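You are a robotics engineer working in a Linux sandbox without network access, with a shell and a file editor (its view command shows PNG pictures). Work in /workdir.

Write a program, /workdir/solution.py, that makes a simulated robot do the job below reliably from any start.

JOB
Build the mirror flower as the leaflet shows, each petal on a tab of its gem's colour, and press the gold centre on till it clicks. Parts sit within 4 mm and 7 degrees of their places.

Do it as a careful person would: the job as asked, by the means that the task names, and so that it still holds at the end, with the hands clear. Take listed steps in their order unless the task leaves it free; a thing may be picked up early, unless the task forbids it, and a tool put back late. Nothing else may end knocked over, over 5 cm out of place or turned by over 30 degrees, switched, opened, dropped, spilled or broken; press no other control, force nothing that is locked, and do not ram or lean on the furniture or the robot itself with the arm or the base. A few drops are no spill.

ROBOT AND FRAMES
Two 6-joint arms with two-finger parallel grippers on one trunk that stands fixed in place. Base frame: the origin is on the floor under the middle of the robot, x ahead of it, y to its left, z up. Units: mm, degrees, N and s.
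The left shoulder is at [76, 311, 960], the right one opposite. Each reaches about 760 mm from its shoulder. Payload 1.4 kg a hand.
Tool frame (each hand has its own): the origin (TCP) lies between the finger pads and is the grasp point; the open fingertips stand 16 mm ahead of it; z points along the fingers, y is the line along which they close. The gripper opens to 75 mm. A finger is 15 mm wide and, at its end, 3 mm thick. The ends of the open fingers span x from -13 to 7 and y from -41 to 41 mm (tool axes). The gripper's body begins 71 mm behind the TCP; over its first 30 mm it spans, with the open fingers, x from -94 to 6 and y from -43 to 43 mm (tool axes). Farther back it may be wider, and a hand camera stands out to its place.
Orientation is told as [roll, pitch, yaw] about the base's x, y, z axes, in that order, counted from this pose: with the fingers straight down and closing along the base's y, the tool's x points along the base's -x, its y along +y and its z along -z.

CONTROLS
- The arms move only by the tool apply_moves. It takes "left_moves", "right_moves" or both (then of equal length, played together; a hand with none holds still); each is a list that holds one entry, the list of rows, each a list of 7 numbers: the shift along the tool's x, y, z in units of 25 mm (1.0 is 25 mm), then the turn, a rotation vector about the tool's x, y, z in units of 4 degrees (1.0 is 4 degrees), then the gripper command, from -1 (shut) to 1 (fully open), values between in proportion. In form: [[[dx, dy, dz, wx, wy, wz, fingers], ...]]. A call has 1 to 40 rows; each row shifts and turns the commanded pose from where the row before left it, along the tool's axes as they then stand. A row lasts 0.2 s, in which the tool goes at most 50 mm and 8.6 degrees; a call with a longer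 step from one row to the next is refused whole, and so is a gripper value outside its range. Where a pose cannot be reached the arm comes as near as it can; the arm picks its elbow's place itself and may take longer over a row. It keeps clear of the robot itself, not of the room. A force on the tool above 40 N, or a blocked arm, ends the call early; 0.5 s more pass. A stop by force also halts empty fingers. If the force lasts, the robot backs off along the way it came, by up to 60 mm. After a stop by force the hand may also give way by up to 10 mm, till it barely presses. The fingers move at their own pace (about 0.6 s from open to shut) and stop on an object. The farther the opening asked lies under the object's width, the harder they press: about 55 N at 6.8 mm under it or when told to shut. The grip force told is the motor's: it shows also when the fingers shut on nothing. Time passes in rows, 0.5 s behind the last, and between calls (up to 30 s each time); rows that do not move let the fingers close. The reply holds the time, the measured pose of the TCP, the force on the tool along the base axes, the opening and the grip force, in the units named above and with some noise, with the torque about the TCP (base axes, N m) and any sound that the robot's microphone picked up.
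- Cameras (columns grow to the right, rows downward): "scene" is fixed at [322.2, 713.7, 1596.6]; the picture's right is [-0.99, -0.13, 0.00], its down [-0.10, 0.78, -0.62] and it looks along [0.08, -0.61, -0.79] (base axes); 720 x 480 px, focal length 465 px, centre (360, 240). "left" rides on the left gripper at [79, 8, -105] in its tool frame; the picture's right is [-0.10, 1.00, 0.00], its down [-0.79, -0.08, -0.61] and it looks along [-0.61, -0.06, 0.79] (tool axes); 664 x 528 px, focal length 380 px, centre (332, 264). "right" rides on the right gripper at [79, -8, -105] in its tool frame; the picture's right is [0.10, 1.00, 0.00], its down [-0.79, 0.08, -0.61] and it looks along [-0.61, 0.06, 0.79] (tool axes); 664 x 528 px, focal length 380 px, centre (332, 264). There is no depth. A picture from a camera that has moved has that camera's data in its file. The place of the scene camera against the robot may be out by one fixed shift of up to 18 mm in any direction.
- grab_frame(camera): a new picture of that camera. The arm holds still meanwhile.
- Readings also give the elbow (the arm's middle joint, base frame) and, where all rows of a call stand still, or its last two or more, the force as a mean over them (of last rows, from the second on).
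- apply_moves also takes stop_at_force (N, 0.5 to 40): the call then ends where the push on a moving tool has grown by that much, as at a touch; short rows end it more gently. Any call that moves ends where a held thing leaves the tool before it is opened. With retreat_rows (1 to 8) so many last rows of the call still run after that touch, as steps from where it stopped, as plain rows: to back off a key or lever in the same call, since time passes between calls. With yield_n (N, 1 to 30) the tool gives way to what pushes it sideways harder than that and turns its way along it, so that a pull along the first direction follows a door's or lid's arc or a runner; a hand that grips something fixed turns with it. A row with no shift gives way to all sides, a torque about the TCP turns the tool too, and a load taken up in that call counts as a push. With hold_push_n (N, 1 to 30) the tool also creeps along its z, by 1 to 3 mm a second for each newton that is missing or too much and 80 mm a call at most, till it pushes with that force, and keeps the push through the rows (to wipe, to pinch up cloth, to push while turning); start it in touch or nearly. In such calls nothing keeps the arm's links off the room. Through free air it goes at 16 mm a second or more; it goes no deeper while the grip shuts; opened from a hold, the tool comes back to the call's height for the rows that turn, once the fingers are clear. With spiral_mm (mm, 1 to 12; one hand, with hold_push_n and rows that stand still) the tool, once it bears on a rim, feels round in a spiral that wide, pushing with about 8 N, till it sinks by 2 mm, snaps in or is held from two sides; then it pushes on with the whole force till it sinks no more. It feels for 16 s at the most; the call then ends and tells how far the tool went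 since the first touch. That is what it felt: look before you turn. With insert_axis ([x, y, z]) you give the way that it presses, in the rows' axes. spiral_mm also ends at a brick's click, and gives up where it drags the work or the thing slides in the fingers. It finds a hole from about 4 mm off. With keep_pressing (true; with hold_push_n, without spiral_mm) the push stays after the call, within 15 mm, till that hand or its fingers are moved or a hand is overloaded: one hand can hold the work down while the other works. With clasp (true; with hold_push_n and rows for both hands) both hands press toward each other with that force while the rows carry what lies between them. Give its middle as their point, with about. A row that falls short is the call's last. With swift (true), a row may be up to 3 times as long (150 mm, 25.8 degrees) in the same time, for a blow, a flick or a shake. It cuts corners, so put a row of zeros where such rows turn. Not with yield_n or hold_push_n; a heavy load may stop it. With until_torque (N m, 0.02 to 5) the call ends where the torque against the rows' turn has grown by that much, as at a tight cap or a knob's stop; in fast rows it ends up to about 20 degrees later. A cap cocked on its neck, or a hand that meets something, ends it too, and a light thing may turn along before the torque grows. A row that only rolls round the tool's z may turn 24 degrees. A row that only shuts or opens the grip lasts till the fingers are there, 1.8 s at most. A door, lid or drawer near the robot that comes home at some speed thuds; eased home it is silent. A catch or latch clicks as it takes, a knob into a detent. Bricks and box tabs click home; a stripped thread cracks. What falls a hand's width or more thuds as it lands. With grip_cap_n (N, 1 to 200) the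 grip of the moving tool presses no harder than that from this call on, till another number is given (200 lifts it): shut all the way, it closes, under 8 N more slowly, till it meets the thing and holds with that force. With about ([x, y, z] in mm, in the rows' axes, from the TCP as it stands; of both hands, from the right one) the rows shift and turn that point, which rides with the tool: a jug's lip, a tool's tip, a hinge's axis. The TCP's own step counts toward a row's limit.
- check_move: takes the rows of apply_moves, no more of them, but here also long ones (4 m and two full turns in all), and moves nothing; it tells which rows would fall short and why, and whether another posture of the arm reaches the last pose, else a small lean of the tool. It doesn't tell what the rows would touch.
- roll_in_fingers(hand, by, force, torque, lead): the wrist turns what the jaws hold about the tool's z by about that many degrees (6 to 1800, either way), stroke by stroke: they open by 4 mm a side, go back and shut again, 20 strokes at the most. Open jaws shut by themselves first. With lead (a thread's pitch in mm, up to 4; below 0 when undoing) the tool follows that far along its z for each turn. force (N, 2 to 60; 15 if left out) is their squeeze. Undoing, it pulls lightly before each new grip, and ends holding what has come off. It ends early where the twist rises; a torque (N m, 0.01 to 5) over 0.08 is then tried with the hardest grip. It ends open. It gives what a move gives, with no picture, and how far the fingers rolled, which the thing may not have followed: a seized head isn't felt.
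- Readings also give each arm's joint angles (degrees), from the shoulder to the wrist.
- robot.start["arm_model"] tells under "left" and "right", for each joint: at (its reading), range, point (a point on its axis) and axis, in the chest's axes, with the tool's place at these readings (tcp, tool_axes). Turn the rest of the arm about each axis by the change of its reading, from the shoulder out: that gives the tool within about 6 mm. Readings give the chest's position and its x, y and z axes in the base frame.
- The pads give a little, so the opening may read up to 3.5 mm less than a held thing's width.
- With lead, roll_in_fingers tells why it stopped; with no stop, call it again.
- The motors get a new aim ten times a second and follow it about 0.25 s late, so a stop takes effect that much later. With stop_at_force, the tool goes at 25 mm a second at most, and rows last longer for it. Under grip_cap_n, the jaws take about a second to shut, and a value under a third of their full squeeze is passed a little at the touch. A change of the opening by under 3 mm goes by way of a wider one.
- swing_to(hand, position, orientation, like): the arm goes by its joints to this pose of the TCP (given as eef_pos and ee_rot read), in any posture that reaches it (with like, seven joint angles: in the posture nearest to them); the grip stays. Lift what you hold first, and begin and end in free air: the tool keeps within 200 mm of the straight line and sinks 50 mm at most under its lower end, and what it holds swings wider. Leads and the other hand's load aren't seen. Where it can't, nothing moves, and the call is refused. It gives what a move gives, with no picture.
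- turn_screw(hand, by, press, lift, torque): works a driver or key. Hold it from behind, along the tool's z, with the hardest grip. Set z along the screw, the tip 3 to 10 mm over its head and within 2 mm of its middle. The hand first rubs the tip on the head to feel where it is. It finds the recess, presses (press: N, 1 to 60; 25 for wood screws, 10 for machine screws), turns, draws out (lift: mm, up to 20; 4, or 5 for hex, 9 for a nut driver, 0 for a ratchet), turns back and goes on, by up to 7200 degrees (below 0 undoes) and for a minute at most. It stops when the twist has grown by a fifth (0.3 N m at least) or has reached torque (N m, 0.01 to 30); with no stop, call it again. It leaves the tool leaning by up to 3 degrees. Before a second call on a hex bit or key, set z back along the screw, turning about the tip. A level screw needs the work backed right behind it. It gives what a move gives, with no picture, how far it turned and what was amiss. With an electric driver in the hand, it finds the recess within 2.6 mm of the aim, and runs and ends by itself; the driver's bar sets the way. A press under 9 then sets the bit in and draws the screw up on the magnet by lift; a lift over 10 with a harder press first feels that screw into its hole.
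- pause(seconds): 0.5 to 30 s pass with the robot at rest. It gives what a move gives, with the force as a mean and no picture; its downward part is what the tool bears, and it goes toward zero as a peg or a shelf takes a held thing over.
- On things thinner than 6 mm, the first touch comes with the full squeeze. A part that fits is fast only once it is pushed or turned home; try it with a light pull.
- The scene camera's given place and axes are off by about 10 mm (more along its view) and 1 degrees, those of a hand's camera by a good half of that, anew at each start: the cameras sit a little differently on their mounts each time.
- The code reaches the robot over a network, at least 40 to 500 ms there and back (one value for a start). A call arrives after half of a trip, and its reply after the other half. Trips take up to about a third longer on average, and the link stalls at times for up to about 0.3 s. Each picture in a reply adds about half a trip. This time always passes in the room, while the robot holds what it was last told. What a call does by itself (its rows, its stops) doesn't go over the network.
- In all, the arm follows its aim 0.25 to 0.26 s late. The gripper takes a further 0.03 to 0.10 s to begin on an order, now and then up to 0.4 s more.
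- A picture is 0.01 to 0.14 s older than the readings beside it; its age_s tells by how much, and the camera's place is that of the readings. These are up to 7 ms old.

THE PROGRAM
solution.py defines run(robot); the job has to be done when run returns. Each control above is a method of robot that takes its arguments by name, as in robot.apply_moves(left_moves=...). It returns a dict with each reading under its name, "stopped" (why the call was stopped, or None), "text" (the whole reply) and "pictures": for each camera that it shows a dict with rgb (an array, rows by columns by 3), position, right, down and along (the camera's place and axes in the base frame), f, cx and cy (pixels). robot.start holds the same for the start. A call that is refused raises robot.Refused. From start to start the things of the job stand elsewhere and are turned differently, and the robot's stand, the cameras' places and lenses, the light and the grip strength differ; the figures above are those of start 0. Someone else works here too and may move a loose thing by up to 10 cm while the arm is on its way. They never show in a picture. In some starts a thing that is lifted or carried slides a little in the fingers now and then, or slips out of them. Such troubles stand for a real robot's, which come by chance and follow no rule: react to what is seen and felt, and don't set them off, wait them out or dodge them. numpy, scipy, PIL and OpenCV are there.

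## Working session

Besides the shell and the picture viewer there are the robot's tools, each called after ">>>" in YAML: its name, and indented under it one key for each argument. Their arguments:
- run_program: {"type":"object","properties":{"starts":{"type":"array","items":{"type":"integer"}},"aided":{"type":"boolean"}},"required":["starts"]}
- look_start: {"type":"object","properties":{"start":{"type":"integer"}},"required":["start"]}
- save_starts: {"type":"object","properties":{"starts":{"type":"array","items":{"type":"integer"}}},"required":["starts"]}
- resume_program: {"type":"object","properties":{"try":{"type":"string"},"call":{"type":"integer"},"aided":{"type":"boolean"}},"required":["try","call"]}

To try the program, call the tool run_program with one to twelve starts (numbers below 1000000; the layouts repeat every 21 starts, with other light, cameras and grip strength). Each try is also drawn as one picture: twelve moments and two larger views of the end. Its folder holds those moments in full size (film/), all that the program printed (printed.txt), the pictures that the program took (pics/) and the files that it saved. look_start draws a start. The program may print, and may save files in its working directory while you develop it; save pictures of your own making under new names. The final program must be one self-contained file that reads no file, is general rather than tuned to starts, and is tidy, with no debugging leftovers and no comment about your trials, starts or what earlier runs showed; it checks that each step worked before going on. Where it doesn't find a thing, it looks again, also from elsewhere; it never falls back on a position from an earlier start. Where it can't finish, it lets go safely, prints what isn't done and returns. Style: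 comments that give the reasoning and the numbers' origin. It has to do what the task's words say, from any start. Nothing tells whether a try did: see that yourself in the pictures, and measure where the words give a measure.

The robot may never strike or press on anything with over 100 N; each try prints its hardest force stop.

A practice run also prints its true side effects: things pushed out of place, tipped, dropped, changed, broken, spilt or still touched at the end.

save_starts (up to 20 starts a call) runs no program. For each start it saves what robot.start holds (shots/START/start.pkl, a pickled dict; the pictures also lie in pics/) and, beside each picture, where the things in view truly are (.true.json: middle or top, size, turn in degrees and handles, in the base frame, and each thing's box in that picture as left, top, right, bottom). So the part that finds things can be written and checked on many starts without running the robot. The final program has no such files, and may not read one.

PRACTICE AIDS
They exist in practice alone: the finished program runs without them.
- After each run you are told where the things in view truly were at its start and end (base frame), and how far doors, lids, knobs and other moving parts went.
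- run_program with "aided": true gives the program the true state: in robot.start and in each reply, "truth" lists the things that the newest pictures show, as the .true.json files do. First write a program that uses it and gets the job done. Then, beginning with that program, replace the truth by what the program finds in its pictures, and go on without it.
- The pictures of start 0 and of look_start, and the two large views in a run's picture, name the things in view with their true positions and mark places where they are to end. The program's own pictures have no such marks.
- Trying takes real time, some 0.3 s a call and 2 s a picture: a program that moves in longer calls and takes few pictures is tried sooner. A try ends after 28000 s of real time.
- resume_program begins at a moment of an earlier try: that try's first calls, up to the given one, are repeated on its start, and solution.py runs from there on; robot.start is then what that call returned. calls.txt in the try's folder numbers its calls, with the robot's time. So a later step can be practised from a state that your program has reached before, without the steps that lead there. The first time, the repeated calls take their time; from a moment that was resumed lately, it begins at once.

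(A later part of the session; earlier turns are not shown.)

```bash
cd /workdir; sed -n 520,1010p final.py
```

```text
        return self.q + self.misreading(self.q, errors) + PLAY * lag

    def tool(self, links=None, errors=None):
        """The true pose of the fingers."""
        errors = self.errors if errors is None else errors
        links = self.links(errors) if links is None else links
        return shift(*errors[12:15]) @ forward(self.side, links) @ twist(errors[15:])

    def camera(self, errors=None):
        return self.tool(errors=errors) @ self.mount

    def solve(self, T):
        """The link angles that truly bring the fingers to a pose."""
        return backward(self.side, shift(*-self.errors[12:15]) @ T @ inv(twist(self.errors[15:])))

    def centred(self, links):
        """The command that would give these link angles if there were no friction."""
        return links - self.misreading(links, self.errors) - DROOP

    def swing(self, T):
        """Go to a pose as the readings have it. Rows are steps from the last command, so this is
        also the way to know the command again after the robot has changed it by itself."""
        yaw, pitch, roll = Rotation.from_matrix((T @ DOWN)[:3, :3]).as_euler("ZYX", degrees=True)
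        self.command = backward(self.side, T)
        self.call(self.robot.swing_to, hand=self.name, position=T[:3, 3].tolist(),
                  orientation=[roll, pitch, yaw], like=np.insert(self.command, 2, 0).tolist())

    def play(self, commands, **options):
        """One row for each set of joint commands, or more where a step is too long for a row.
        The robot takes 40 rows a call, of 8.6 degrees and 50 mm at most, in units of 4 and 25."""
        rows, last = [], self.command
        for command in commands:
            step = untwist(inv(forward(self.side, last)) @ forward(self.side, command))
            parts = int(max(np.linalg.norm(step[:3]) / 8, np.linalg.norm(step[3:]) / 45)) + 1
            rows += list(np.linspace(last, command, parts + 1)[1:])
            last = command
        for first in range(0, len(rows), 40):
            batch = [self.command, *rows[first:first + 40]]
            poses = [forward(self.side, q) for q in batch]
            steps = [untwist(inv(A) @ B) for A, B in zip(poses, poses[1:])]
            grip = 2 * self.aperture / FULL_OPENING - 1
            moves = [[np.r_[s[3:] / 25, s[:3] / 4, grip].tolist() for s in steps]]
            self.call(self.robot.apply_moves, **{self.name + "_moves": moves}, **options)
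            self.command = batch[-1]

    def follow(self, path, rest=3):
        """Take the links along a path, each command leading its joint by the friction."""
        last, most = self.links(), FRICTION * (1 + PLAY)
        lead, commands = np.clip(self.command - self.centred(last), -most, most), []
        for links in path:
            lead = np.clip(lead + 6 * (links - last), -most, most)
            commands.append(self.centred(links) + lead)
            last = links
        self.play(commands + commands[-1:] * rest)

    def polar(self, T):
        """A pose as bearing, distance and height from the shoulder, the hand's twist and lean."""
        v, heading = T[:3, 3] - shoulder(self.side), heading_of(T)
        return np.r_[bearing(v), np.hypot(*v[:2]), v[2], wrap(heading - bearing(v)),
                     untwist(inv(hand(heading, 0)) @ T)[:3]]

    def move(self, *goals, pace=40, rest=3):
        """Go through these poses, easing in and out, at up to `pace` mm a row. The way is an arc
        about the shoulder, on which the hand keeps its height and what it holds stays level."""
        path, start = [], self.tool()
        for goal in goals:
            a, b = self.polar(start), self.polar(goal)
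            turn = max(abs(self.solve(goal) - self.solve(start)).max(),
                       np.linalg.norm(untwist(inv(start) @ goal)[:3]))
            rows = int(1.6 * max(np.linalg.norm((goal - start)[:3, 3]), 5 * turn) / pace) + 2
            for t in (1 - np.cos(np.linspace(0, np.pi, rows + 1)[1:])) / 2:
                swing, r, z, twisted, *lean = a + t * (b - a)
                path.append(self.solve(shift(*shoulder(self.side)) @ rz(swing) @ shift(r, 0, z)
                                       @ hand(twisted, 0) @ twist(np.r_[lean, 0, 0, 0])))
            start = goal
        self.follow(path, rest)

    def miss(self, goal, point, links=None):
        """The turn and the shift at a point of the tool that are left to the goal (base axes)."""
        T = self.tool(links)
        return np.r_[untwist(goal @ inv(T))[:3], put(goal, point) - put(T, point)]

    def nudge(self, goal, point, weights):
        """One small correction toward a weighted miss below 1; False if none is needed or none
        would help.

        A joint that is eased out of its friction jumps by half a degree. A pulse of two rows
        moves it more finely: by about what the pulse has over a threshold, which differs from
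        joint to joint and is learnt from each pulse. Each joint that moves adds its scatter, so
        the set with the least expected miss is taken."""
        links = self.links()
        miss = weights @ self.miss(goal, point)
        if abs(miss).max() < 1:
            return False
        J = -weights @ jacobian(lambda a: self.miss(goal, point, a), links)
        options = []
        for used in itertools.product((0, 1), repeat=6):
            A = J * used
            change = np.linalg.solve(A.T @ A + .3 * np.eye(6), A.T @ miss)
            noise = np.square(A * np.hypot(SCATTER, .25 * change)).sum()
            options.append((np.square(miss - A @ change).sum() + noise, change))
        change = min(options, key=lambda option: option[0])[1]
        if not change.any():
            return False
        if abs(change / FRICTION).max() > 1.3:   # too far for a pulse
            self.follow([links + change * t for t in (.3, .6, .85, 1)])
            return True
        held, way = self.q - DROOP, np.sign(change)
        threshold = np.where(way > 0, self.sticking[1], -self.sticking[-1])
        pulse = np.where(way, held + threshold + 1.1 * change, self.command)
        stay = np.where(way, held + change + .5 * FRICTION * way, self.command)
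        self.play([pulse, pulse, stay, stay])
        short = change - (self.links() - links)
        for sign in 1, -1:
            self.sticking[sign] = np.clip(self.sticking[sign] + .7 * sign * short * (way == sign),
                                          .6 * FRICTION, 2 * FRICTION)
        return True

    def settle(self, goal, point, weights, tries):
        for _ in range(tries):
            if not self.nudge(goal, point, weights):
                break

    def dip(self, point):
        """How a point of the tool moves for each degree that the shoulder alone lowers it."""
        return put(self.tool(self.links() + SHOULDER_DIP), point) - put(self.tool(), point)

    def sink(self, entry, point, depth):
        """Lower a point of the tool past its height at `entry`, and on by `depth`.

        The first 4 mm past it are the shoulder's alone: friction holds the other joints, so they
        add no scatter. The rest is straight down, while the wrist circles a little beyond its
        friction, which lets a hole slide down its post, or find it if it has come down beside."""
        turn = SHOULDER_DIP * (self.miss(entry, point)[5] - 4) / self.dip(point)[2]
        start = np.where(SHOULDER_DIP, self.q - DROOP + FRICTION, self.command)
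        commands = [start + turn * t for t in (0, .35, .7, 1, 1, 1)]
        down = self.solve(shift(z=4 - depth) @ entry) - self.solve(entry)
        lead = FRICTION * [0, 1, np.sign(down[2]), 0, 0, 0]
        for n, size in enumerate([1, 1.2, 1.4, 1.6, 1.8, 2, 2, 2, 2, 2, 2, 1.5, 1, 0, 0]):
            circle = size * FRICTION * [0, 0, 0, -np.cos(n), np.sin(n), 0]
            commands.append(self.centred(self.links() + turn + down * min((n + 1) / 4, 1))
                            + lead + circle)
        self.play(commands)

    def rise(self, height):
        """Go straight up from wherever a stop or a push has left the arm, and know it again. The
        shoulder's command first has to cross the friction, which it was leading downward."""
        self.command = self.q.copy()
        start, crossed = forward(self.side, self.q), 2 * FRICTION * SHOULDER_DIP
        try:
            self.play([backward(self.side, shift(z=z) @ start) - crossed
                       for z in np.linspace(0, height, 7)])
        except Trouble:
            pass   # the swing below starts from wherever this has ended
        self.swing(forward(self.side, self.q.clip(LOWEST, HIGHEST)))
        self.play([self.command] * 2)

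    def relax(self):
        """Take back half of the command's lead; friction keeps the joints where they are."""
        self.play([(self.command + self.q) / 2])

    def grip(self, aperture):
        """Three rows give the fingers the 0.6 s that they need."""
        self.aperture = aperture
        self.play([self.command] * 3)

    def look(self, masked=True):
        shot = self.robot.grab_frame(camera=self.name)["pictures"][self.name]
        picture = Picture(shot, self.gains)
        if masked:
            picture.hide(inv(self.mount), [finger(1, self.opening), finger(-1, self.opening), PALM])
        return picture

    def find_fingers(self):
        """Each camera sits up to 13 mm off its stated place; its view of the fingers tells where
        it is. Also takes the camera's white balance. False if the fingers don't show clearly."""
        picture = self.look(masked=False)
        gains = white_balance(picture.rgb)
        picture.hidden[385:] = True   # below this the palm is behind the fingers
        fingers, lens = [finger(side, self.opening) for side in (1, -1)], self.mount[:3, 3]
        rough = [picture.fit(fingers, inv(shift(0, y, z) @ self.mount), [.1] * 3 + [8] * 3,
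                             (30, 15, 8, 4), lens) for y in (-7, 0, 7) for z in (-8, 8)]
        place = inv(max(rough, key=lambda fit: fit.hits.sum()).pose)[:3, 3]
        fit = picture.fit(fingers, inv(pose(self.mount[:3, :3], place)), [.4] * 3 + [3] * 3,
                          (3, 2, 2), place)
        if gains is None or share(fit) < .7:
            return False
        self.gains, self.mount = gains, inv(fit.pose)
        return True


class Calibration:
    """A Kalman filter over the disc's pose and both arms' errors, fed by pictures of the disc."""

    def __init__(self):
        # The disc lies level somewhere ahead, at about the height of a work table.
        self.state = np.r_[500, 0, 758, 0, np.zeros(2 * len(ARM_ERRORS))]
        self.cov = np.diag(np.r_[200, 200, 15, 90, ARM_ERRORS, ARM_ERRORS] ** 2)

    @staticmethod
    def span(name):
        """Where an arm's errors stand in the state, after the disc's place and turn."""
        return np.arange(len(ARM_ERRORS)) + 4 + len(ARM_ERRORS) * (name == "right")

    def errors(self, name):
        """A view into the state, which follows it as it changes."""
        span = self.span(name)
        return self.state[span[0]:span[-1] + 1]

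    def disc(self, state=None):
        state = self.state if state is None else state
        return shift(*state[:3]) @ rz(state[3])

    def learn(self, arm, fit):
        """Take in where a picture shows the disc, unless that is at odds with all seen so far."""
        used = np.r_[0:4, self.span(arm.name)]
        state = self.state.copy()

        def miss(x):
            return untwist(inv(fit.pose) @ inv(arm.camera(x[4:])) @ self.disc(x))

        for _ in range(3):
            H = np.zeros((6, len(state)))
            H[:, used] = jacobian(miss, state[used])
            joints = H[:, used[4:10]] * .06   # what the model leaves unexplained at each joint
            noise = fit.cov + joints @ joints.T + np.diag([.08] * 3 + [.25] * 3) ** 2
            weight = np.linalg.inv(H @ self.cov @ H.T + noise)
            surprise = H @ (state - self.state) - miss(state[used])
            gain = self.cov @ H.T @ weight
            state = self.state + gain @ surprise
        if surprise @ weight @ surprise > 80:   # 6 is to be expected of six measured values
            return False
        self.state[:], self.cov = state, self.cov - gain @ H @ self.cov
        return True


# ---------------------------------------------------------------------------------------------
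# What lies where.
# ---------------------------------------------------------------------------------------------

Part = namedtuple("Part", "kind pose")
# A part that lies over the mat's edge or on the tabs is tilted by up to some 25 degrees.
TILTS = np.array([rz(way) @ ry(tilt) @ rz(-way) for tilt in (12, 24) for way in range(0, 360, 45)])


def knob(part):
    return put(part.pose, KNOB[part.kind])


def apart(A, B, point):
    """The turn, and the shift at a point of a part, that take it from one pose to the other."""
    return untwist(inv(A @ shift(*point)) @ B @ shift(*point))


def spot_disc(picture, camera, known):
    """Fit the disc where the red and blue patches form its ring of tabs; None if they don't."""
    blobs = [picture.blobs(colour)[0] for colour in ("red", "blue")]
    if min(map(len, blobs)) < 2:
        return None
    tabs = np.array([shape.points.mean(0) for shape in DISC[:10]])
    turns = np.array([rz(angle) @ shift(x=-SLOT) for angle in range(0, 360, 6)])

    def misses(poses):
        """From each tab to the nearest patch of its colour, in mm across the line of sight."""
        P = np.stack([put(poses, tab) for tab in tabs], -2)
        uv = picture.project(P)[..., None, :]
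        pixels = [np.linalg.norm(uv[..., c::2, :, :] - blobs[c], axis=-1).min(-1) for c in (0, 1)]
        return np.concatenate(pixels, -1) * P[..., 2].mean(-1, keepdims=True) / picture.focal

    def drawn_to_patches(T):
        spread = np.array([4, 4, 4, 20, 20, 20])
        v = least_squares(lambda v: np.r_[misses(T @ twist(v * spread)) / 1.5, v / 2], np.zeros(6),
                          loss="cauchy", max_nfev=40).x
        return T @ twist(v * spread)

    # Each red patch is tried as a tab. Till the arm's errors are known, the camera may be
    # pitched by up to 6 degrees more or less than is read.
    guesses = []
    for pitch in range(-6, 7, 3):
        reds = picture.on_level(camera @ rx(pitch), blobs[0], known[2, 3] + POST["red"] / 2)
        guesses += [inv(camera @ rx(pitch)) @ shift(*red[:2], known[2, 3]) @ turns for red in reds]
    guesses = np.concatenate(guesses)
    matches = np.exp(-misses(guesses) ** 2 / 30).sum(1)
    fit = best_fit((picture.fit(DISC, drawn_to_patches(guesses[n]), [3, 3, 3, 15, 15, 15], reaches)
                    for n in np.argsort(-matches)[:3]
                    for reaches in ((6, 4, 3, 2, 2), (16, 10, 6, 3, 2, 2))), .8)
    if share(fit) < .6:   # with its tabs on the wrong patches, less than half of it would fit
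        return None
    # The ring looks the same every 72 degrees: the turn nearest to the known one is taken.
    turn = rz(72 * round(wrap(bearing(known[:, 0]) - bearing((camera @ fit.pose)[:, 0])) / 72))
    return picture.fit(DISC, fit.pose @ turn, [3, 3, 3, 15, 15, 15], (2, 2))


def turned_to_match(picture, camera, kind, at, tilts):
    """For each tilt, the pose with the knob at this point in which a petal's outline best parts
    its glitter from the plainer things around it. The best match comes first."""
    turns = np.array([rz(angle) @ shift(*-np.array(KNOB[kind])) for angle in range(0, 360, 6)])
    poses = shift(*at) @ tilts[:, None] @ turns
    if kind == "gold":
        return poses[:, 0]
    rim, match = outline(kind, PLATE), 0
    normals = np.cross((0, 0, 1), np.roll(rim, -1, 0) - np.roll(rim, 1, 0))
    for point, normal in zip(rim, normals / np.linalg.norm(normals, axis=1, keepdims=True)):
        # Inside the rim all glitters; on it or just outside is its dark side or something plain.
        across = point + np.outer((-4.5, -3, -1.5, 0, 1.5, 3), normal)
        P = np.stack([put(inv(camera) @ poses, X) for X in across], 2)
        glitter = sample(picture.glitter, picture.project(P))
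        match += (glitter[..., :3].min(2) - glitter[..., 3:].min(2)) * picture.shows(P).all(2)
    return poses[range(len(tilts)), match.argmax(1)][np.argsort(-match.max(1))]


def is_found(fit, least=.45):
    """Speckle and the mat's grid put an edge under up to a third of any outline. On the flower,
    only that half of a petal's outline shows which has its dark side below it."""
    return share(fit) > least and fit.hits.sum() > 25


def best_fit(fits, enough):
    """Fits are made one by one, the likeliest first, till one has that share. A later one has to
    have clearly more hits to be taken."""
    best = None
    for fit in fits:
        best = fit if best is None or fit.hits.sum() > 1.08 * best.hits.sum() else best
        if share(best) > enough:
            break
    return best


class Bench:
    """The loose parts and the filled seats. The mat lies square to the robot, about the disc."""

    def __init__(self, calibration):
        self.disc = calibration.disc
        self.loose, self.filled = [], set()
        self.fastened = False   # a picture can't tell whether the centre has snapped on

    def parts(self, kind):
        return [part for part in self.loose if part.kind == kind]

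    def forget(self, *parts):
        self.loose = [other for other in self.loose if all(other is not part for part in parts)]

    def seated(self):
        return [Part(KIND_OF[k], self.disc() @ SEATS[k]) for k in self.filled]

    def free_seats(self, kind):
        return [k for k, other in enumerate(KIND_OF) if other == kind and k not in self.filled]

    def find_disc(self, picture, camera, also=()):
        """Fit the disc where it is known to be; parts on it hide the feet of the tabs."""
        covers = [shape._replace(points=put(SEATS[k], shape.points))
                  for k in self.filled.union(also) for shape in bulk(KIND_OF[k])]
        guess = inv(camera) @ self.disc()
        return best_fit((picture.fit(DISC, guess, [.5, .5, .5, 3, 3, 3], reaches, covers=covers)
                         for reaches in ((8, 4, 2, 2), (20, 12, 8, 4, 2, 2))), .65)

    def tinted_seats(self, picture, camera):
        """The seats that show the colour of their part's knob."""
        return {k for k, kind in enumerate(KIND_OF)
                if picture.tinted(inv(camera) @ self.disc() @ SEATS[k], PART[kind][0]) > .2}

    def in_place(self, picture, camera, seats):
        """Those of these seats whose part is seen within 3 mm and 5 degrees of its place (the job
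        allows 4 and 7), a petal with the tab standing out of its slot. Disc and part are measured
        in the same picture."""
        likely = self.tinted_seats(picture, camera) & seats
        if not likely:
            return likely
        disc = self.find_disc(picture, camera, likely)

        def sits(k):
            kind, seat = KIND_OF[k], disc.pose @ SEATS[k]
            fit = picture.fit(PART[kind], seat, [2] * 6, (8, 5, 3, 2, 2), HOLE[kind])
            off = apart(seat, fit.pose, HOLE[kind])
            fast = (self.fastened if kind == "gold" else
                    picture.tinted(disc.pose, tab(k, SEAT[kind] + PLATE + 1)) > .4)
            return (fast and is_found(fit, .3) and share(fit, 0) > .3
                    and np.linalg.norm(off[:3]) < 5 and np.linalg.norm(off[3:]) < 3)

        return {k for k in likely if is_found(disc) and sits(k)}

    def observe(self, picture, camera):
        """Bring all this up to date with a picture; returns the loose parts that it shows."""
        self.filled |= self.in_place(picture, camera, set(range(len(SEATS))) - self.filled)
        shown = []
        for kind in NAME:
            known = self.parts(kind)
            gone = [part for part in known
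                    if picture.shows(put(inv(camera) @ part.pose, PART[kind][0].points)).all()]
            for uv, width in zip(*picture.blobs(kind)):
                old, new = self.explain(picture, camera, kind, uv, width)
                gone = [part for part in gone if part is not old]
                if new:
                    shown.append(new)
                    self.forget(old)
            self.forget(*gone)
        for part in shown + self.seated():   # two knobs can't be that close: it is the same part
            self.forget(*[other for other in self.parts(part.kind)
                          if np.linalg.norm(knob(other) - knob(part)) < 30])
        self.loose += shown
        return shown

    def explain(self, picture, camera, kind, uv, width):
        """For a patch of colour: the known loose part that it may belong to, and the loose part
        whose fit explains it. Either may be None."""
        disc = self.disc()

        def knob_over(level):
            return picture.on_level(camera, uv[None], level + KNOB[kind][2])[0]

        def off_ray(point):
            return np.linalg.norm(np.cross(point - camera[:3, 3], ray / np.linalg.norm(ray)))

        at = knob_over(disc[2, 3] + MAT)
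        ray = at - camera[:3, 3]
        doubt = .05 * np.linalg.norm(ray)   # a ray may be out by up to 3 degrees
        old = min((part for part in self.parts(kind) if off_ray(knob(part)) < 10 + doubt),
                  key=lambda part: off_ray(knob(part)), default=None)
        fixed = [knob(part) for part in self.seated() if part.kind == kind]
        fixed += [put(disc, tab.points.mean(0)) for tab in DISC if tab.colour == kind]
        size = width * (ray @ camera[:3, 2]) / picture.focal / KNOB_WIDTH[kind]
        # The leaflet behind the mat has gems printed on it.
        if (not .6 < size < 1.8 or at[0] > disc[0, 3] + 260
                or any(off_ray(point) < max(doubt, 10) for point in fixed)):
            return old, None
        # A part that has fallen on the flower may lie at any height up to the gems' tops. In a
        # grazing view the patch's size tells its range better than any height does.
        on_flower = gap(shift(*at), disc) < 160
        levels = (MAT, 3, 12, 22) if on_flower else (MAT, TABLE)
        places = [knob_over(disc[2, 3] + z) for z in levels] + [camera[:3, 3] + ray / size]
        # A known part is likely to be turned as it was. One on the flower is likely to be turned
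        # as the seat that it was meant for, and to lie on top of the posts, some 9 mm too high.
        models = [old] if old else []
        if on_flower:
            seats = [Part(kind, disc @ SEATS[k] @ shift(z=9)) for k in self.free_seats(kind)]
            models += sorted(seats, key=lambda seat: off_ray(knob(seat)))[:2]

        def guesses():
            for model in models:
                for place in knob_over(knob(model)[2] - KNOB[kind][2]), places[-1]:
                    yield shift(*place - knob(model)) @ model.pose
            for tilts, place in itertools.product((np.eye(4)[None], TILTS), places):
                yield from turned_to_match(picture, camera, kind, place, tilts)[:15 // len(places)]

        reaches = (24, 12, 8, 5, 3, 2, 2) if width > 60 else (12, 8, 5, 3, 2, 2)
        fit = best_fit((picture.fit(PART[kind], inv(camera) @ guess, [6, 6, 6, 5, 5, 4], reaches,
                                    KNOB[kind]) for guess in guesses()), .7)
        # Of the centre, only the rim around its mirror is gold: some 0.4 of its face.
        found = is_found(fit) and picture.tinted(fit.pose, PART[kind][0]) > .33
        return old, Part(kind, camera @ fit.pose) if found else None


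# ---------------------------------------------------------------------------------------------
# Which hand takes which part where. A wrist turns by only 113 degrees each way, and a far place
# needs leaning fingers, so some parts are first set down on the mat and gripped anew.
# ---------------------------------------------------------------------------------------------

OPENING = {"red": 40, "blue": 40, "gold": 72}   # leaves 10 mm on each side of the knob
# The fingertips' height on a held part: just clear of a petal's plate, and for the centre high
# enough to clear the blue tabs.
TIP_HEIGHT = {"red": PLATE + 1, "blue": PLATE + 1, "gold": 5}
PAD = np.array([1.5, 0, 10])   # the point between the pads that meets the knob
TIPS = np.array([(6.9, 0, 14.4), (-3.9, 0, 13.8)])   # the corners of a finger's end
TURNS = range(-165, 180, 30)   # the pads lie on two of the gem's twelve flats
LEANS = (0, 10, 20, 25, 30, 35, 40, 45, 50, 53, 56, 60)
# With more lean than this against a held part, the camera sees it too flat to place it by, and
# comes too low. The greater leans serve to fetch a part that lies far off or tilted away.
STEEPEST = 45
# To reach a far seat, a petal may go on tip first, tilted so much. Its tab is then 5 mm into the
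# slot when the tip touches down, and let go it drops home.
TIP_FIRST = 10
# The corners of the gripper's body and of the wrist's motor, in the tool's frame.
KNUCKLES = [(-94, -43, -71), (-94, 43, -71), (-130, -30, -166), (-130, 30, -166), (95, 0, -105)]

# `goal` is in the disc's frame, and `seat` is None for a spot on the mat.
Carry = namedtuple("Carry", "arm part grasp goal seat")


def grasp(kind, turn, lean):
    """The tool's pose in the frame of the part that it holds."""
    T = hand(turn, lean)
    lowest = put(T, TIPS - PAD)[:, 2].min()
    height = TIP_HEIGHT[kind] + 3 * (lean > 50)   # a higher grip keeps the camera off the mat
    return shift(KNOB[kind][0], 0, height - lowest) @ T @ shift(*-PAD)


def footprint(kind):
    """Points on a part's rim."""
    return rings([(27, 0)], 12) if kind == "gold" else outline(kind, 0)[::3]
```

```bash
cd /workdir; sed -n 1010,1501p final.py; cat src/dev2.py
```

```text
def laying(kind, grip):
    """The tool's pose, from a spot on the mat, at which it lays a part down there. A part that is
    held at too great a lean goes down edge first."""
    tool = grip @ ry(max(180 - slope(grip) - STEEPEST, 0))
    return shift(z=-put(tool @ inv(grip), footprint(kind))[:, 2].min()) @ tool


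class Planner:
    def __init__(self, arms, bench):
        self.arms, self.bench = arms, bench
        self.failed = []   # tool poses at which a step went wrong

    def obstacles(self):
        """Upright cylinders: the middle of the top and the radius."""
        disc = self.bench.disc()
        posts = [(disc[:3, 3], DISC_RADIUS + CLEATS), (put(disc, (0, 0, POST["gold"])), 8)]
        posts += [(put(disc @ rz(36 * k), (SLOT, 0, POST[KIND_OF[k]])), 9) for k in range(10)]
        for part in self.bench.loose + self.bench.seated():
            posts.append((knob(part) + (0, 0, 6), KNOB_WIDTH[part.kind] / 2))
            # A plate counts by its lowest point, or no finger could come beside a tilted gem.
            plate = put(part.pose, footprint(part.kind) + (0, 0, PLATE))
            posts.append((np.r_[plate.mean(0)[:2], plate[:, 2].min()], 40))
        return posts

    def strain(self, arm, kind, tools, care=.4, least=3):
        """The cost of each of these tool poses: more near a joint's limit, endless where the arm
        has less room than `least` or the hand would touch something. An elbow bent by less than
        60 degrees trembles as the arm moves; `care` is how much that counts."""
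        middle, links = self.bench.disc()[:3, 3], arm.solve(tools)
        reached = room(links) >= least
        cost = np.where(reached, 3 / np.clip(room(links), 1, 15) - .2, np.inf)
        cost += care * (np.maximum(60 - links[..., 2], 0) / 20) ** 2
        tools = tools[reached]
        # The camera is a cube of 24 mm behind its lens, and comes low when the fingers lean.
        camera = put(tools, put(arm.mount, (0, 0, -10)))
        camera[:, 2] -= 12 * abs((tools @ arm.mount)[:, 2, :3]).sum(1)
        probes = [(camera, 20)] + [(put(tools, (1.5, side * (OPENING[kind] / 2 + 2), 12)), 6)
                                   for side in (1, -1)]
        clear = camera[:, 2] > middle[2] + MAT + 2
        for (top, radius), (at, size) in itertools.product(self.obstacles(), probes):
            clear &= (np.hypot(*(at - top)[:, :2].T) > radius + size) | (at[:, 2] > top[2])
        # The leaflet stands behind the middle of the mat and leans back by 20 degrees.
        for knuckle in KNUCKLES:
            x, y, z = (put(tools, knuckle) - middle).T
            clear &= (x < MAT_REACH[1, 0] + .36 * (z - TABLE)) | (abs(y - 55) > 300)
        cost[reached] += np.where(clear, 0, np.inf)
        # Another grip is preferred to one within 35 mm or 15 degrees of a grip that went wrong.
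        for T in self.failed:
            distance = np.linalg.norm((tools - T)[:, :3] * [100, 100, 0, 1], axis=(1, 2))
            cost[reached] += .6 * (distance < 35)
        return cost

    def spots(self, kind):
        """Poses in which such a part would lie on the mat, 15 mm or more from everything else."""
        disc, rim = self.bench.disc(), footprint(kind)
        turned = [rz(a) @ shift(x=-KNOB[kind][0]) for a in range(0, 360, 30)]
        places = [shift(*disc[:3, 3] + (x, y, MAT))
                  for x in range(-140, 100, 35) for y in range(-360, 361, 40)]
        poses = (np.array(places)[:, None] @ np.array(turned)).reshape(-1, 4, 4)
        rims = np.stack([put(poses, point)[:, :2] for point in rim], 1)
        local = rims - disc[:2, 3]
        free = ((local > MAT_REACH[0] + 8) & (local < MAT_REACH[1] - 8)).all((1, 2))
        free &= np.linalg.norm(local, axis=2).min(1) > DISC_RADIUS + CLEATS + 15
        for other in self.bench.loose:
            taken = put(other.pose, footprint(other.kind))[:, :2]
            free[free] = np.linalg.norm(rims[free, :, None] - taken, axis=3).min((1, 2)) > 22
        return poses[free]

    def next_carry(self, kind):
        """The first step of the cheapest way to fill the free seats of a kind, or None. An easy
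        carry costs 1, so a strain of more than that is worth setting a part down for."""
        parts, seats = self.bench.parts(kind), self.bench.free_seats(kind)
        if not parts:
            return None
        disc, spots = self.bench.disc(), self.spots(kind)
        # The ways to meet a seat, and what they cost. The centre is round, so any turn will do.
        if kind == "gold":
            manners, extra = [rz(a) for a in range(0, 360, 30)], 0
        else:
            manners, extra = [np.eye(4), shift(SLOT) @ ry(-TIP_FIRST) @ shift(-SLOT)], [0, 3]
        ends = disc @ np.array(SEATS)[seats, None] @ np.array(manners)
        turns, leans = np.array(list(itertools.product(TURNS, LEANS))).T
        G = np.array([grasp(kind, *angles) for angles in zip(turns, leans)])
        laid = np.array([laying(kind, T) for T in G])
        grips, costs, at_part, at_spot, at_end = [], [], [], [], []
        for arm in self.arms:
            grips += [(arm, T) for T in G]
            # The camera sees best with upright fingers and the slot before them.
            costs += list(1 + (leans / 40) ** 4 + (kind != "gold") * (turns / 150) ** 4)
            at_part.append(self.strain(arm, kind, np.array([p.pose for p in parts]) @ G[:, None]))
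            at_spot.append(self.strain(arm, kind, spots @ laid[:, None], least=10))
            at_end.append(self.strain(arm, kind, ends @ G[:, None, None], care=2) + extra)
            at_end[-1][leans > STEEPEST] = np.inf
        at_part, at_spot, at_end = map(np.concatenate, (at_part, at_spot, at_end))
        costs = np.array(costs)[:, None]
        # For each grip and seat, the cost from holding the part to having it there, by way of
        # up to two spots. A lean matters more at the seat than on the mat.
        direct = at_end.min(2) + 2 * costs - 1
        onward = direct
        for _ in range(2):
            lying = (at_spot[:, :, None] + onward[:, None]).min(0)
            staged = (at_spot + costs)[:, :, None] + lying
            onward = np.minimum(direct, staged.min(1, initial=np.inf))
        ways = at_part[:, :, None] + onward[:, None]
        totals = ways.min(0)
        pairs = [(p, s) for p, s in zip(*linear_sum_assignment(np.minimum(totals, 1e3)))
                 if np.isfinite(totals[p, s])]
        if not pairs:
            return None
        # First goes a part that has fallen on the flower; then the seat that needs the most lean,
        # while no gem is in the camera's way; else the easiest.
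        fallen = [gap(part.pose @ shift(*HOLE[kind]), disc) < DISC_RADIUS for part in parts]
        hard = direct.min(0) * (direct.min(0) > 3)
        p, s = max(pairs, key=lambda pair: (fallen[pair[0]], hard[pair[1]], -totals[pair]))
        g = ways[:, p, s].argmin()
        if direct[g, s] <= onward[g, s]:
            goal, seat = ends[s, at_end[g, s].argmin()], seats[s]
        else:
            goal, seat = spots[staged[g, :, s].argmin()], None
        return Carry(grips[g][0], parts[p], grips[g][1], inv(disc) @ goal, seat)


# ---------------------------------------------------------------------------------------------
# The job.
# ---------------------------------------------------------------------------------------------

TRAVEL = 75   # the tool's height over the disc on its way: a held part clears the peg by 30 mm
CARRIES = 20  # the most for one kind of part: five seats, each with a new grip and two mishaps
# Views of the disc that set the joints far apart: distance, height, twist and lean of the hand.
DISC_VIEWS = [(30, 150, 0, 0), (10, 110, 50, 10), (10, 80, 85, 0), (20, 100, 0, 30),
              (10, 110, -50, 10), (10, 80, -85, 0)]
# Places to look at on an arm's side, from the disc's middle, and the hand's twist for each.
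SURVEY = [(0, 300, 0), (40, 330, 22), (60, 220, -15), (-70, 430, 0), (-70, 170, 0), (170, 330, 0),
          (130, 130, 15), (0, 0, 0), (-60, -40, 25), (30, 560, 0)]
# Degrees and mm to which the fingers are set over a knob and beside it, and a hole over its post.
OVER = np.array([2.5, 2.5, 3, 1.7, 1.7, 4])
BESIDE = np.array([4, 4, 4, 4, 4, 3])
FINE = np.array([2, 2, 1.3, .8, .8, 2])


def facing(arm, target, distance, height, twisted=0, lean=0):
    """A pose that looks at the target from the shoulder's side, drawn in till it is in reach."""
    heading = bearing(target - shoulder(arm.side)) + twisted
    T = shift(*target) @ rz(heading) @ shift(-distance, 0, height) @ hand(0, lean)
    inward = (shoulder(arm.side) - T[:3, 3])[:2]
    poses = [shift(*inward * t) @ T for t in np.arange(0, .7, .02)]
    return next((T for T in poses if room(arm.solve(T)) > 8), poses[0])


class Job:
    """The steps, each with its check. A step that doesn't work out raises Trouble."""

    def __init__(self, robot):
        self.robot, self.calibration = robot, Calibration()
        self.arms = [Arm(robot, name, self.calibration.errors(name)) for name in ("left", "right")]
        self.bench = Bench(self.calibration)
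        self.planner = Planner(self.arms, self.bench)
        self.disc = self.calibration.disc
        self.arm = None    # the one that is out over the table
        self.held = None   # the part in its fingers, with its pose in the tool's frame

    # ---- getting about ----

    @staticmethod
    def parked(arm):
        """Beside the mat's near corner and well above it, out of the other arm's way."""
        return shift(250, 470 * arm.side, 940) @ hand(20 * arm.side, 0)

    def travel(self, goal):
        """Up, across and down."""
        level = self.disc()[2, 3] + TRAVEL
        start = self.arm.tool()
        above = [shift(z=level - T[2, 3]) @ T for T in (start, goal) if T[2, 3] < level - 8]
        self.arm.move(*above, goal)

    def use(self, arm):
        """One arm works at a time, while the other waits well off to its side."""
        if self.arm not in (None, arm):
            self.arm.aperture = FULL_OPENING
            self.travel(self.parked(self.arm))
        self.arm = arm

    # ---- looking ----

    def calibrate(self, arm):
        """Find the camera on the hand, the disc on the table and the errors of the arm."""
        self.use(arm)
        before = self.calibration.state.copy(), self.calibration.cov.copy()
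        for distance, twisted in itertools.product((170, 70, 270), (0, 25, -25)):
            arm.move(facing(arm, self.disc()[:3, 3], distance, 220, twisted, 25))
            if arm.find_fingers() and self.learn_disc():
                break
        else:
            raise Trouble(f"the {arm.name} camera doesn't find the disc")
        good = 0
        for view in DISC_VIEWS:
            arm.move(facing(arm, self.disc()[:3, 3], *view))
            good += self.learn_disc()
        if good < 3:
            self.calibration.state[:], self.calibration.cov = before   # the first view misled
            raise Trouble(f"the {arm.name} camera doesn't show the disc well enough")

    def learn_disc(self):
        fit = spot_disc(self.arm.look(), self.arm.camera(), self.disc())
        return fit is not None and self.calibration.learn(self.arm, fit)

    def look(self):
        return self.bench.observe(self.arm.look(), self.arm.camera())

    def survey(self, arm, x, y, twisted):
        """Look at a wide stretch of the mat from high up."""
        self.use(arm)
        arm.aperture = 0   # shut fingers hide the least
        self.travel(facing(arm, self.disc()[:3, 3] + (x, y * arm.side, 0), 170, 250, twisted, 15))
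        self.look()

    def look_at(self, place, *view):
        """Look at a place from near by; returns the loose parts that show."""
        self.travel(facing(self.arm, np.r_[place[:2], self.disc()[2, 3]], *view))
        self.arm.grip(0)
        return self.look()

    def look_back(self, twisted=0):
        """Look from higher up at the place under the hand."""
        self.look_at(self.arm.tool()[:3, 3], 15, 140, twisted, 10)

    def search(self, kind):
        """Look from one place after another till a part is known for each free seat of a kind."""
        for views in SURVEY[1:3] + SURVEY[:1], SURVEY[3:]:   # the wide views first, on both sides
            for arm in sorted(self.arms, key=lambda arm: arm is not self.arm):
                for view in views:
                    if len(self.bench.parts(kind)) >= len(self.bench.free_seats(kind)):
                        return
                    self.survey(arm, *view)

    def inspect(self, kind):
        """Before the next layer covers it, see that all of this one is still in place. Of the
        layers below it, the gems show."""
        layer = {k for k in self.bench.filled if KIND_OF[k] == kind}
        below = self.bench.filled - layer
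        for twisted in 0, 50, -50:   # the fingers hide other seats in each view
            if layer or below:
                self.arm.aperture = FULL_OPENING
                self.travel(facing(self.arm, self.disc()[:3, 3], -20, 170, twisted, 5))
                picture = self.arm.look()
                layer -= self.bench.in_place(picture, self.arm.camera(), layer)
                below -= self.bench.tinted_seats(picture, self.arm.camera())
        self.bench.filled -= layer | below

    def find_held(self, picture, known=True):
        """Fit the held part, and mask it out of the picture. Where its pose in the fingers is
        known already, that stands unless another fits clearly better, as it does after a slide."""
        arm, (kind, held) = self.arm, self.held
        if not self.grips(kind):
            raise Trouble(f"a {NAME[kind]} has slipped out of the fingers")
        C, guess = shift(*KNOB[kind]), inv(arm.mount) @ held
        stayed = picture.fit(PART[kind], guess, [.15] * 3 + [.07] * 3, (2, 2), KNOB[kind])
        turns = np.eye(4), rz(15), rz(-15), ry(12), ry(-12), rx(12), rx(-12)
        searches = itertools.product(turns, ((6, 3, 2, 2), (18, 12, 8, 5, 3, 2, 2)))
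        fit = best_fit((picture.fit(PART[kind], guess @ C @ turn @ inv(C), [4, 4, 6, 3, 3, 3],
                                    reaches, KNOB[kind]) for turn, reaches in searches), .6)
        if known and fit.hits.sum() < 1.15 * stayed.hits.sum():
            fit = stayed
        if not is_found(fit, .33):
            raise Trouble(f"the {NAME[kind]} in the fingers doesn't show clearly")
        self.held = Part(kind, arm.mount @ fit.pose)
        picture.hide(fit.pose, bulk(kind))

    def sight(self, goal):
        """The tool pose that would put the held part at its goal on the disc. Part and disc come
        from one picture, so the arm's errors drop out."""
        picture = self.arm.look()
        self.find_held(picture)
        fit = self.bench.find_disc(picture, self.arm.camera())
        if not is_found(fit):
            raise Trouble("the tabs don't show clearly")
        self.calibration.learn(self.arm, fit)
        return self.arm.camera() @ fit.pose @ goal @ inv(self.held.pose)

    # ---- handling ----

    def grips(self, kind):
        """The opening reads up to 3.5 mm under the width of what is held."""
        return abs(self.arm.opening - KNOB_WIDTH[kind]) < 6

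    def pick(self, carry):
        """Grip a part by its knob; False if it no longer lies where the plan has it."""
        arm, (kind, lying) = carry.arm, carry.part

        def hover():
            arm.aperture, arm.snapped = OPENING[kind], False
            self.travel(shift(z=40) @ lying @ carry.grasp)

        def among(parts):
            """Within 14 mm and degrees it is the same part, and the planned grip still does."""
            return [part for part in parts if part.kind == kind
                    and abs(apart(lying, part.pose, KNOB[kind])).max() < 14]

        hover()
        near = among(self.look())
        if not near:   # it has been moved, or this view is too flat
            self.planner.failed.append(arm.tool())
            near = among(self.look_at(knob(carry.part), 50, 120, 0, 25))
            if not near:
                self.bench.forget(carry.part)
                return False
            hover()
        goal = near[0].pose @ carry.grasp
        if room(arm.solve(goal)) < 1:
            return False
        arm.move(shift(z=16) @ goal, pace=12)
        arm.settle(shift(z=16) @ goal, PAD, np.diag(1 / OVER), tries=3)
        # A petal's plate stops the soft arm at the right height.
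        arm.move(shift(z=0 if kind == "gold" else -1.5) @ goal, pace=8)
        arm.settle(goal, PAD, np.diag(1 / BESIDE), tries=3)
        held = inv(arm.tool()) @ near[0].pose
        arm.grip(0)
        self.bench.forget(near[0])
        if not self.grips(kind):
            arm.grip(OPENING[kind])
            raise Trouble(f"the fingers missed a {NAME[kind]}")
        # The closing fingers centre the knob.
        self.held = Part(kind, shift(y=-put(held, KNOB[kind])[1]) @ held)
        arm.move(shift(z=50) @ arm.tool(), pace=20)
        return True

    def let_go(self):
        # The robot won't keep a command that is 3 degrees off the tool when the fingers let go.
        self.arm.relax()
        self.arm.grip(KNOB_WIDTH[self.held.kind] + 15)
        self.held = None

    def set_down(self, spot):
        """Lay the held part on the mat."""
        arm, (kind, held) = self.arm, self.held
        tool = spot @ laying(kind, inv(held))
        self.travel(shift(z=15) @ tool)
        arm.move(shift(z=-2) @ tool, pace=8)
        self.let_go()
        self.bench.loose.append(Part(kind, spot))
        arm.move(shift(z=42) @ arm.tool(), pace=20)

    def poise(self, goal):
        """Hold the part's hole 4 mm over its post, on the arc on which the shoulder will lower it.
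        Returns the tool's pose where the two meet."""
        arm, kind = self.arm, self.held.kind
        # A petal that bears on its tab's roof pushes the soft wrist outward, so aim a little short.
        outward = (arm.tool()[:3, 3] - shoulder(arm.side))[:2]
        short = .5 * (kind != "gold") * outward / np.linalg.norm(outward)
        for look in range(5):
            entry = shift(*-short, POST[kind] - SEAT[kind]) @ self.sight(goal)
            if room(arm.solve(entry)) <= 0 or 180 - slope(entry) > STEEPEST + TIP_FIRST + 5:
                raise Trouble(f"a {NAME[kind]} has turned too far in the fingers")
            hole = put(self.held.pose, HOLE[kind])
            dip = arm.dip(hole)
            poised = arm.tool(arm.solve(entry) + SHOULDER_DIP * 4 / dip[2])
            # To be too high or too low along that arc hardly matters.
            weights = np.diag(1 / FINE)
            weights[3:5, 5] = -dip[:2] / dip[2] / FINE[3:5]
            miss = arm.miss(poised, hole)
            if abs(weights @ miss).max() < 1.3 + .15 * look:   # each nudge has its own scatter
                break
            if abs(miss).max() > 4.5:
                arm.move(poised, pace=8)
            arm.settle(poised, hole, weights, tries=4)
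        return entry

    def thread(self, goal):
        """Lower the held part's hole over its post."""
        arm, kind = self.arm, self.held.kind
        post = POST[kind] - SEAT[kind]
        self.travel(shift(z=post + 14) @ self.disc() @ goal @ inv(self.held.pose))
        for _ in range(3):
            entry, hole = self.poise(goal), put(self.held.pose, HOLE[kind])
            # The soft arm turns the 6 mm too many into a push of a newton or two.
            arm.sink(entry, hole, post + 6)
            if arm.miss(entry, hole)[5] > 3.5:   # a part that sits on top of its post stays higher
                return
            arm.move(shift(z=14) @ entry, pace=8)
        raise Trouble(f"a {NAME[kind]} won't go over its post")

    def press(self):
        """Unless it has snapped on already, push the centre straight down till it does: harder
        each time, but well short of the 40 N at which the robot stops."""
        arm = self.arm
        down = (arm.tool()[:3, :3].T @ (0, 0, -1)).tolist()
        for push, wiggle in (12, {}), (18, {}), (26, {}), (26, {"spiral_mm": 2}):
            if not arm.snapped:
                arm.play([arm.command] * 12, hold_push_n=push, insert_axis=down, **wiggle)
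        if not arm.snapped:
            raise Trouble("the centre didn't snap on")
        self.bench.fastened = True

    def carry(self, carry):
        """Bring one part to a spot on the mat, or to its seat and see that it sits there."""
        self.use(carry.arm)
        if not self.pick(carry):
            return
        if carry.seat is None:
            return self.set_down(self.disc() @ carry.goal)
        self.find_held(self.arm.look(), known=False)
        self.thread(carry.goal)
        if carry.part.kind == "gold":
            self.press()
            self.let_go()
            self.arm.rise(40)
        else:
            self.let_go()
            self.arm.move(shift(z=45) @ self.arm.tool(), pace=20)
        self.look()
        for twisted in 0, 40:
            if carry.seat not in self.bench.filled:
                self.look_back(twisted)

    def get_clear(self):
        """Rise from wherever a step went wrong, and lay down what is still held."""
        arm = self.arm
        if self.held and self.held.kind == "gold" and arm.snapped:
            self.bench.fastened = True
            self.let_go()
        arm.rise(np.clip(self.disc()[2, 3] + TRAVEL - arm.tool()[2, 3], 0, 60))
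        if self.held and self.grips(self.held.kind):
            spots = self.planner.spots(self.held.kind)
            tools = spots @ laying(self.held.kind, inv(self.held.pose))
            way = np.linalg.norm((tools - arm.tool())[:, :3, 3], axis=1)
            self.set_down(spots[np.argmin(self.planner.strain(arm, self.held.kind, tools)
                                          + way / 500)])
        self.held = None

    def insist(self, step, *arguments, tries=4):
        """Take a step, and after a trouble get clear and take it again."""
        for attempt in range(tries):
            try:
                if attempt:
                    self.get_clear()
                return step(*arguments)
            except Trouble as trouble:
                print("Trouble:", trouble)
        raise Trouble(f"{tries} troubles in a row")

    def advance(self, kind):
        """Carry one part of a kind, or once its seats are all filled, check them."""
        self.search(kind)
        if self.bench.free_seats(kind):
            carry = self.planner.next_carry(kind)
            if not carry:
                for part in self.bench.parts(kind):   # a far view may have misled
                    self.use(self.arms[int(knob(part)[1] < 0)])
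                    self.look_at(knob(part), 60, 140, 0, 25)
                raise Trouble(f"no {NAME[kind]} is found that can be brought to a free seat")
            try:
                self.carry(carry)
            except Trouble as trouble:
                print("Trouble:", trouble)
                self.planner.failed.append(self.arm.tool())
                self.insist(self.get_clear)
                self.look_back()
        if not self.bench.free_seats(kind):
            self.inspect(kind)

    def leave(self):
        """End with open, empty hands, clear of the flower."""
        if self.held:
            self.get_clear()
        self.use(None)

    def work(self):
        for arm in self.arms:
            self.arm = arm
            self.insist(arm.swing, self.parked(arm))
        for arm in self.arms[::-1]:
            self.insist(self.calibrate, arm, tries=2)
            self.insist(self.survey, arm, *SURVEY[0])
        for kind in NAME:
            for _ in range(CARRIES):
                if self.bench.free_seats(kind):
                    self.insist(self.advance, kind, tries=3)
            if self.bench.free_seats(kind):
                raise Trouble(f"{CARRIES} carries weren't enough")


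def run(robot):
    job = Job(robot)
    for step in job.work, lambda: job.insist(job.leave):
        try:
            step()
        except Exception as reason:   # whatever ends the work, the hands still have to get clear
            print("Gave up:", reason)
    missing = [f"{len(seats)} x {NAME[kind]}" for kind in NAME
               if (seats := job.bench.free_seats(kind))]
    print("Not seen in place: " + ", ".join(missing) if missing else "The flower is built.")


# ---- development wrapper (not part of the final program) ----
import pickle, time, traceback
np.set_printoptions(precision=2, suppress=True, linewidth=200)
def _bare(o):
    return {**o, "pictures": {c: {k: v for k, v in p.items() if k != "rgb"} for c, p in (o.get("pictures") or {}).items()}}
class _Logged:
    def __init__(s, robot):
        s._r = robot; s.start = robot.start; s.Refused = robot.Refused
        if not {"left", "right"} <= set(s.start.get("pictures") or {}) or "left_eef_pos" not in s.start:
            s.start = {**robot.pause(seconds=.5), "pictures": {c: robot.grab_frame(camera=c)["pictures"][c] for c in ("left", "right")}}
        s.log = [("start", {}, _bare(s.start))]
    def __getattr__(s, name):
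        def call(**kw):
            try: o = getattr(s._r, name)(**kw)
            except s.Refused as e:
                s.log.append((name, kw, {"refused": str(e)})); raise
            s.log.append((name, kw, _bare(o))); return o
        return call
NOTES = []
def note(tag, **kw):
    NOTES.append((tag, len(_R.log) - 1 if "_R" in globals() else 0, kw))
def _hook(cls, name, before=None, after=None):
    plain = getattr(cls, name)
    def f(*a, **k):
        if before: before(*a, **k)
        try: r = plain(*a, **k)
        except Trouble: raise
        except Exception: traceback.print_exc(file=__import__("sys").stdout); raise
        if after: after(r, *a, **k)
        return r
    setattr(cls, name, f)
_FITS = []
_best = best_fit
def best_fit(fits, enough):
    _FITS[:] = [_best(fits, enough)]; return _FITS[0]
def _blob(r, b, picture, camera, kind, uv, width):
    if _FITS:
        fit = _FITS[0]; at = picture.on_level(camera, uv[None], b.disc()[2, 3] + MAT + KNOB[kind][2])[0]
        note("blob", kind=kind, at=at, fit=tuple(fit), knob=share(fit, 0), tint=picture.tinted(fit.pose, PART[kind][0]), slope=slope(camera @ fit.pose), z=(camera @ fit.pose @ shift(*KNOB[kind]))[2, 3] - b.disc()[2, 3], far=gap(shift(*at), b.disc()))
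_hook(Bench, "explain", lambda *a: _FITS.clear(), _blob)
_hook(Bench, "find_disc", None, lambda fit, b, p, camera, *a: note("find_disc", fit=tuple(fit), change=untwist(inv(b.disc()) @ camera @ fit.pose)))
_hook(Job, "look", None, lambda shown, j: note("look", shown=[tuple(p) for p in shown], camera=j.arm.camera(), disc=j.disc(), mount=j.arm.mount, gains=j.arm.gains, filled=set(j.bench.filled)))
_hook(Job, "learn_disc", None, lambda ok, j: note("disc", ok=ok))
_hook(Job, "find_held", None, lambda r, j, *a, **k: note("held", kind=j.held.kind, fit=tuple(_FITS[0]), held=j.held.pose, mount=j.arm.mount))
_hook(Job, "carry", lambda j, c: note("carry", text=f"{c.arm.name} {c.part.kind} {knob(c.part)} -> {c.seat} turn {wrap(heading_of(c.grasp)):.0f} lean {180 - slope(c.grasp):.0f} tilt {slope(c.goal):.0f}/{slope(c.part.pose):.0f}"))
_hook(Job, "pick", None, lambda ok, j, c: note("pick", ok=ok))
_hook(Job, "inspect", None, lambda r, j, k: note("inspect", filled=set(j.bench.filled)))
_hook(Job, "work")
_hook(Job, "leave")
_hook(Arm, "sink", None, lambda r, arm, entry, point, depth: note("sunk", went=arm.miss(entry, point)))
_main = run
def run(robot):
    global _R
    _R = _Logged(robot); t = time.time()
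    try: _main(_R)
    except Exception: traceback.print_exc(file=__import__("sys").stdout)
    finally:
        print("calls", len(_R.log), "real", round(time.time() - t), "cpu", round(time.process_time()))
        with open("log.pkl", "wb") as f: pickle.dump((_R.log, NOTES), f)
```

```bash
cd /workdir; ls runs | tail -20; ls runs/022_start105; cat runs/022_start105/printed.txt | head -150
```

```text
017_start70
017_start71
017_start72
017_start73
018_start73
019_start73
020_start73
021_start73
022_start105
022_start106
022_start107
022_start108
022_start109
022_start110
022_start111
022_start112
022_start113
022_start114
022_start115
022_start116
calls.txt
film
film.png
log.pkl
pics
printed.txt
solution.py
Trouble: the tabs don't show clearly
The flower is built.
calls 299 real 1027 cpu 44
```

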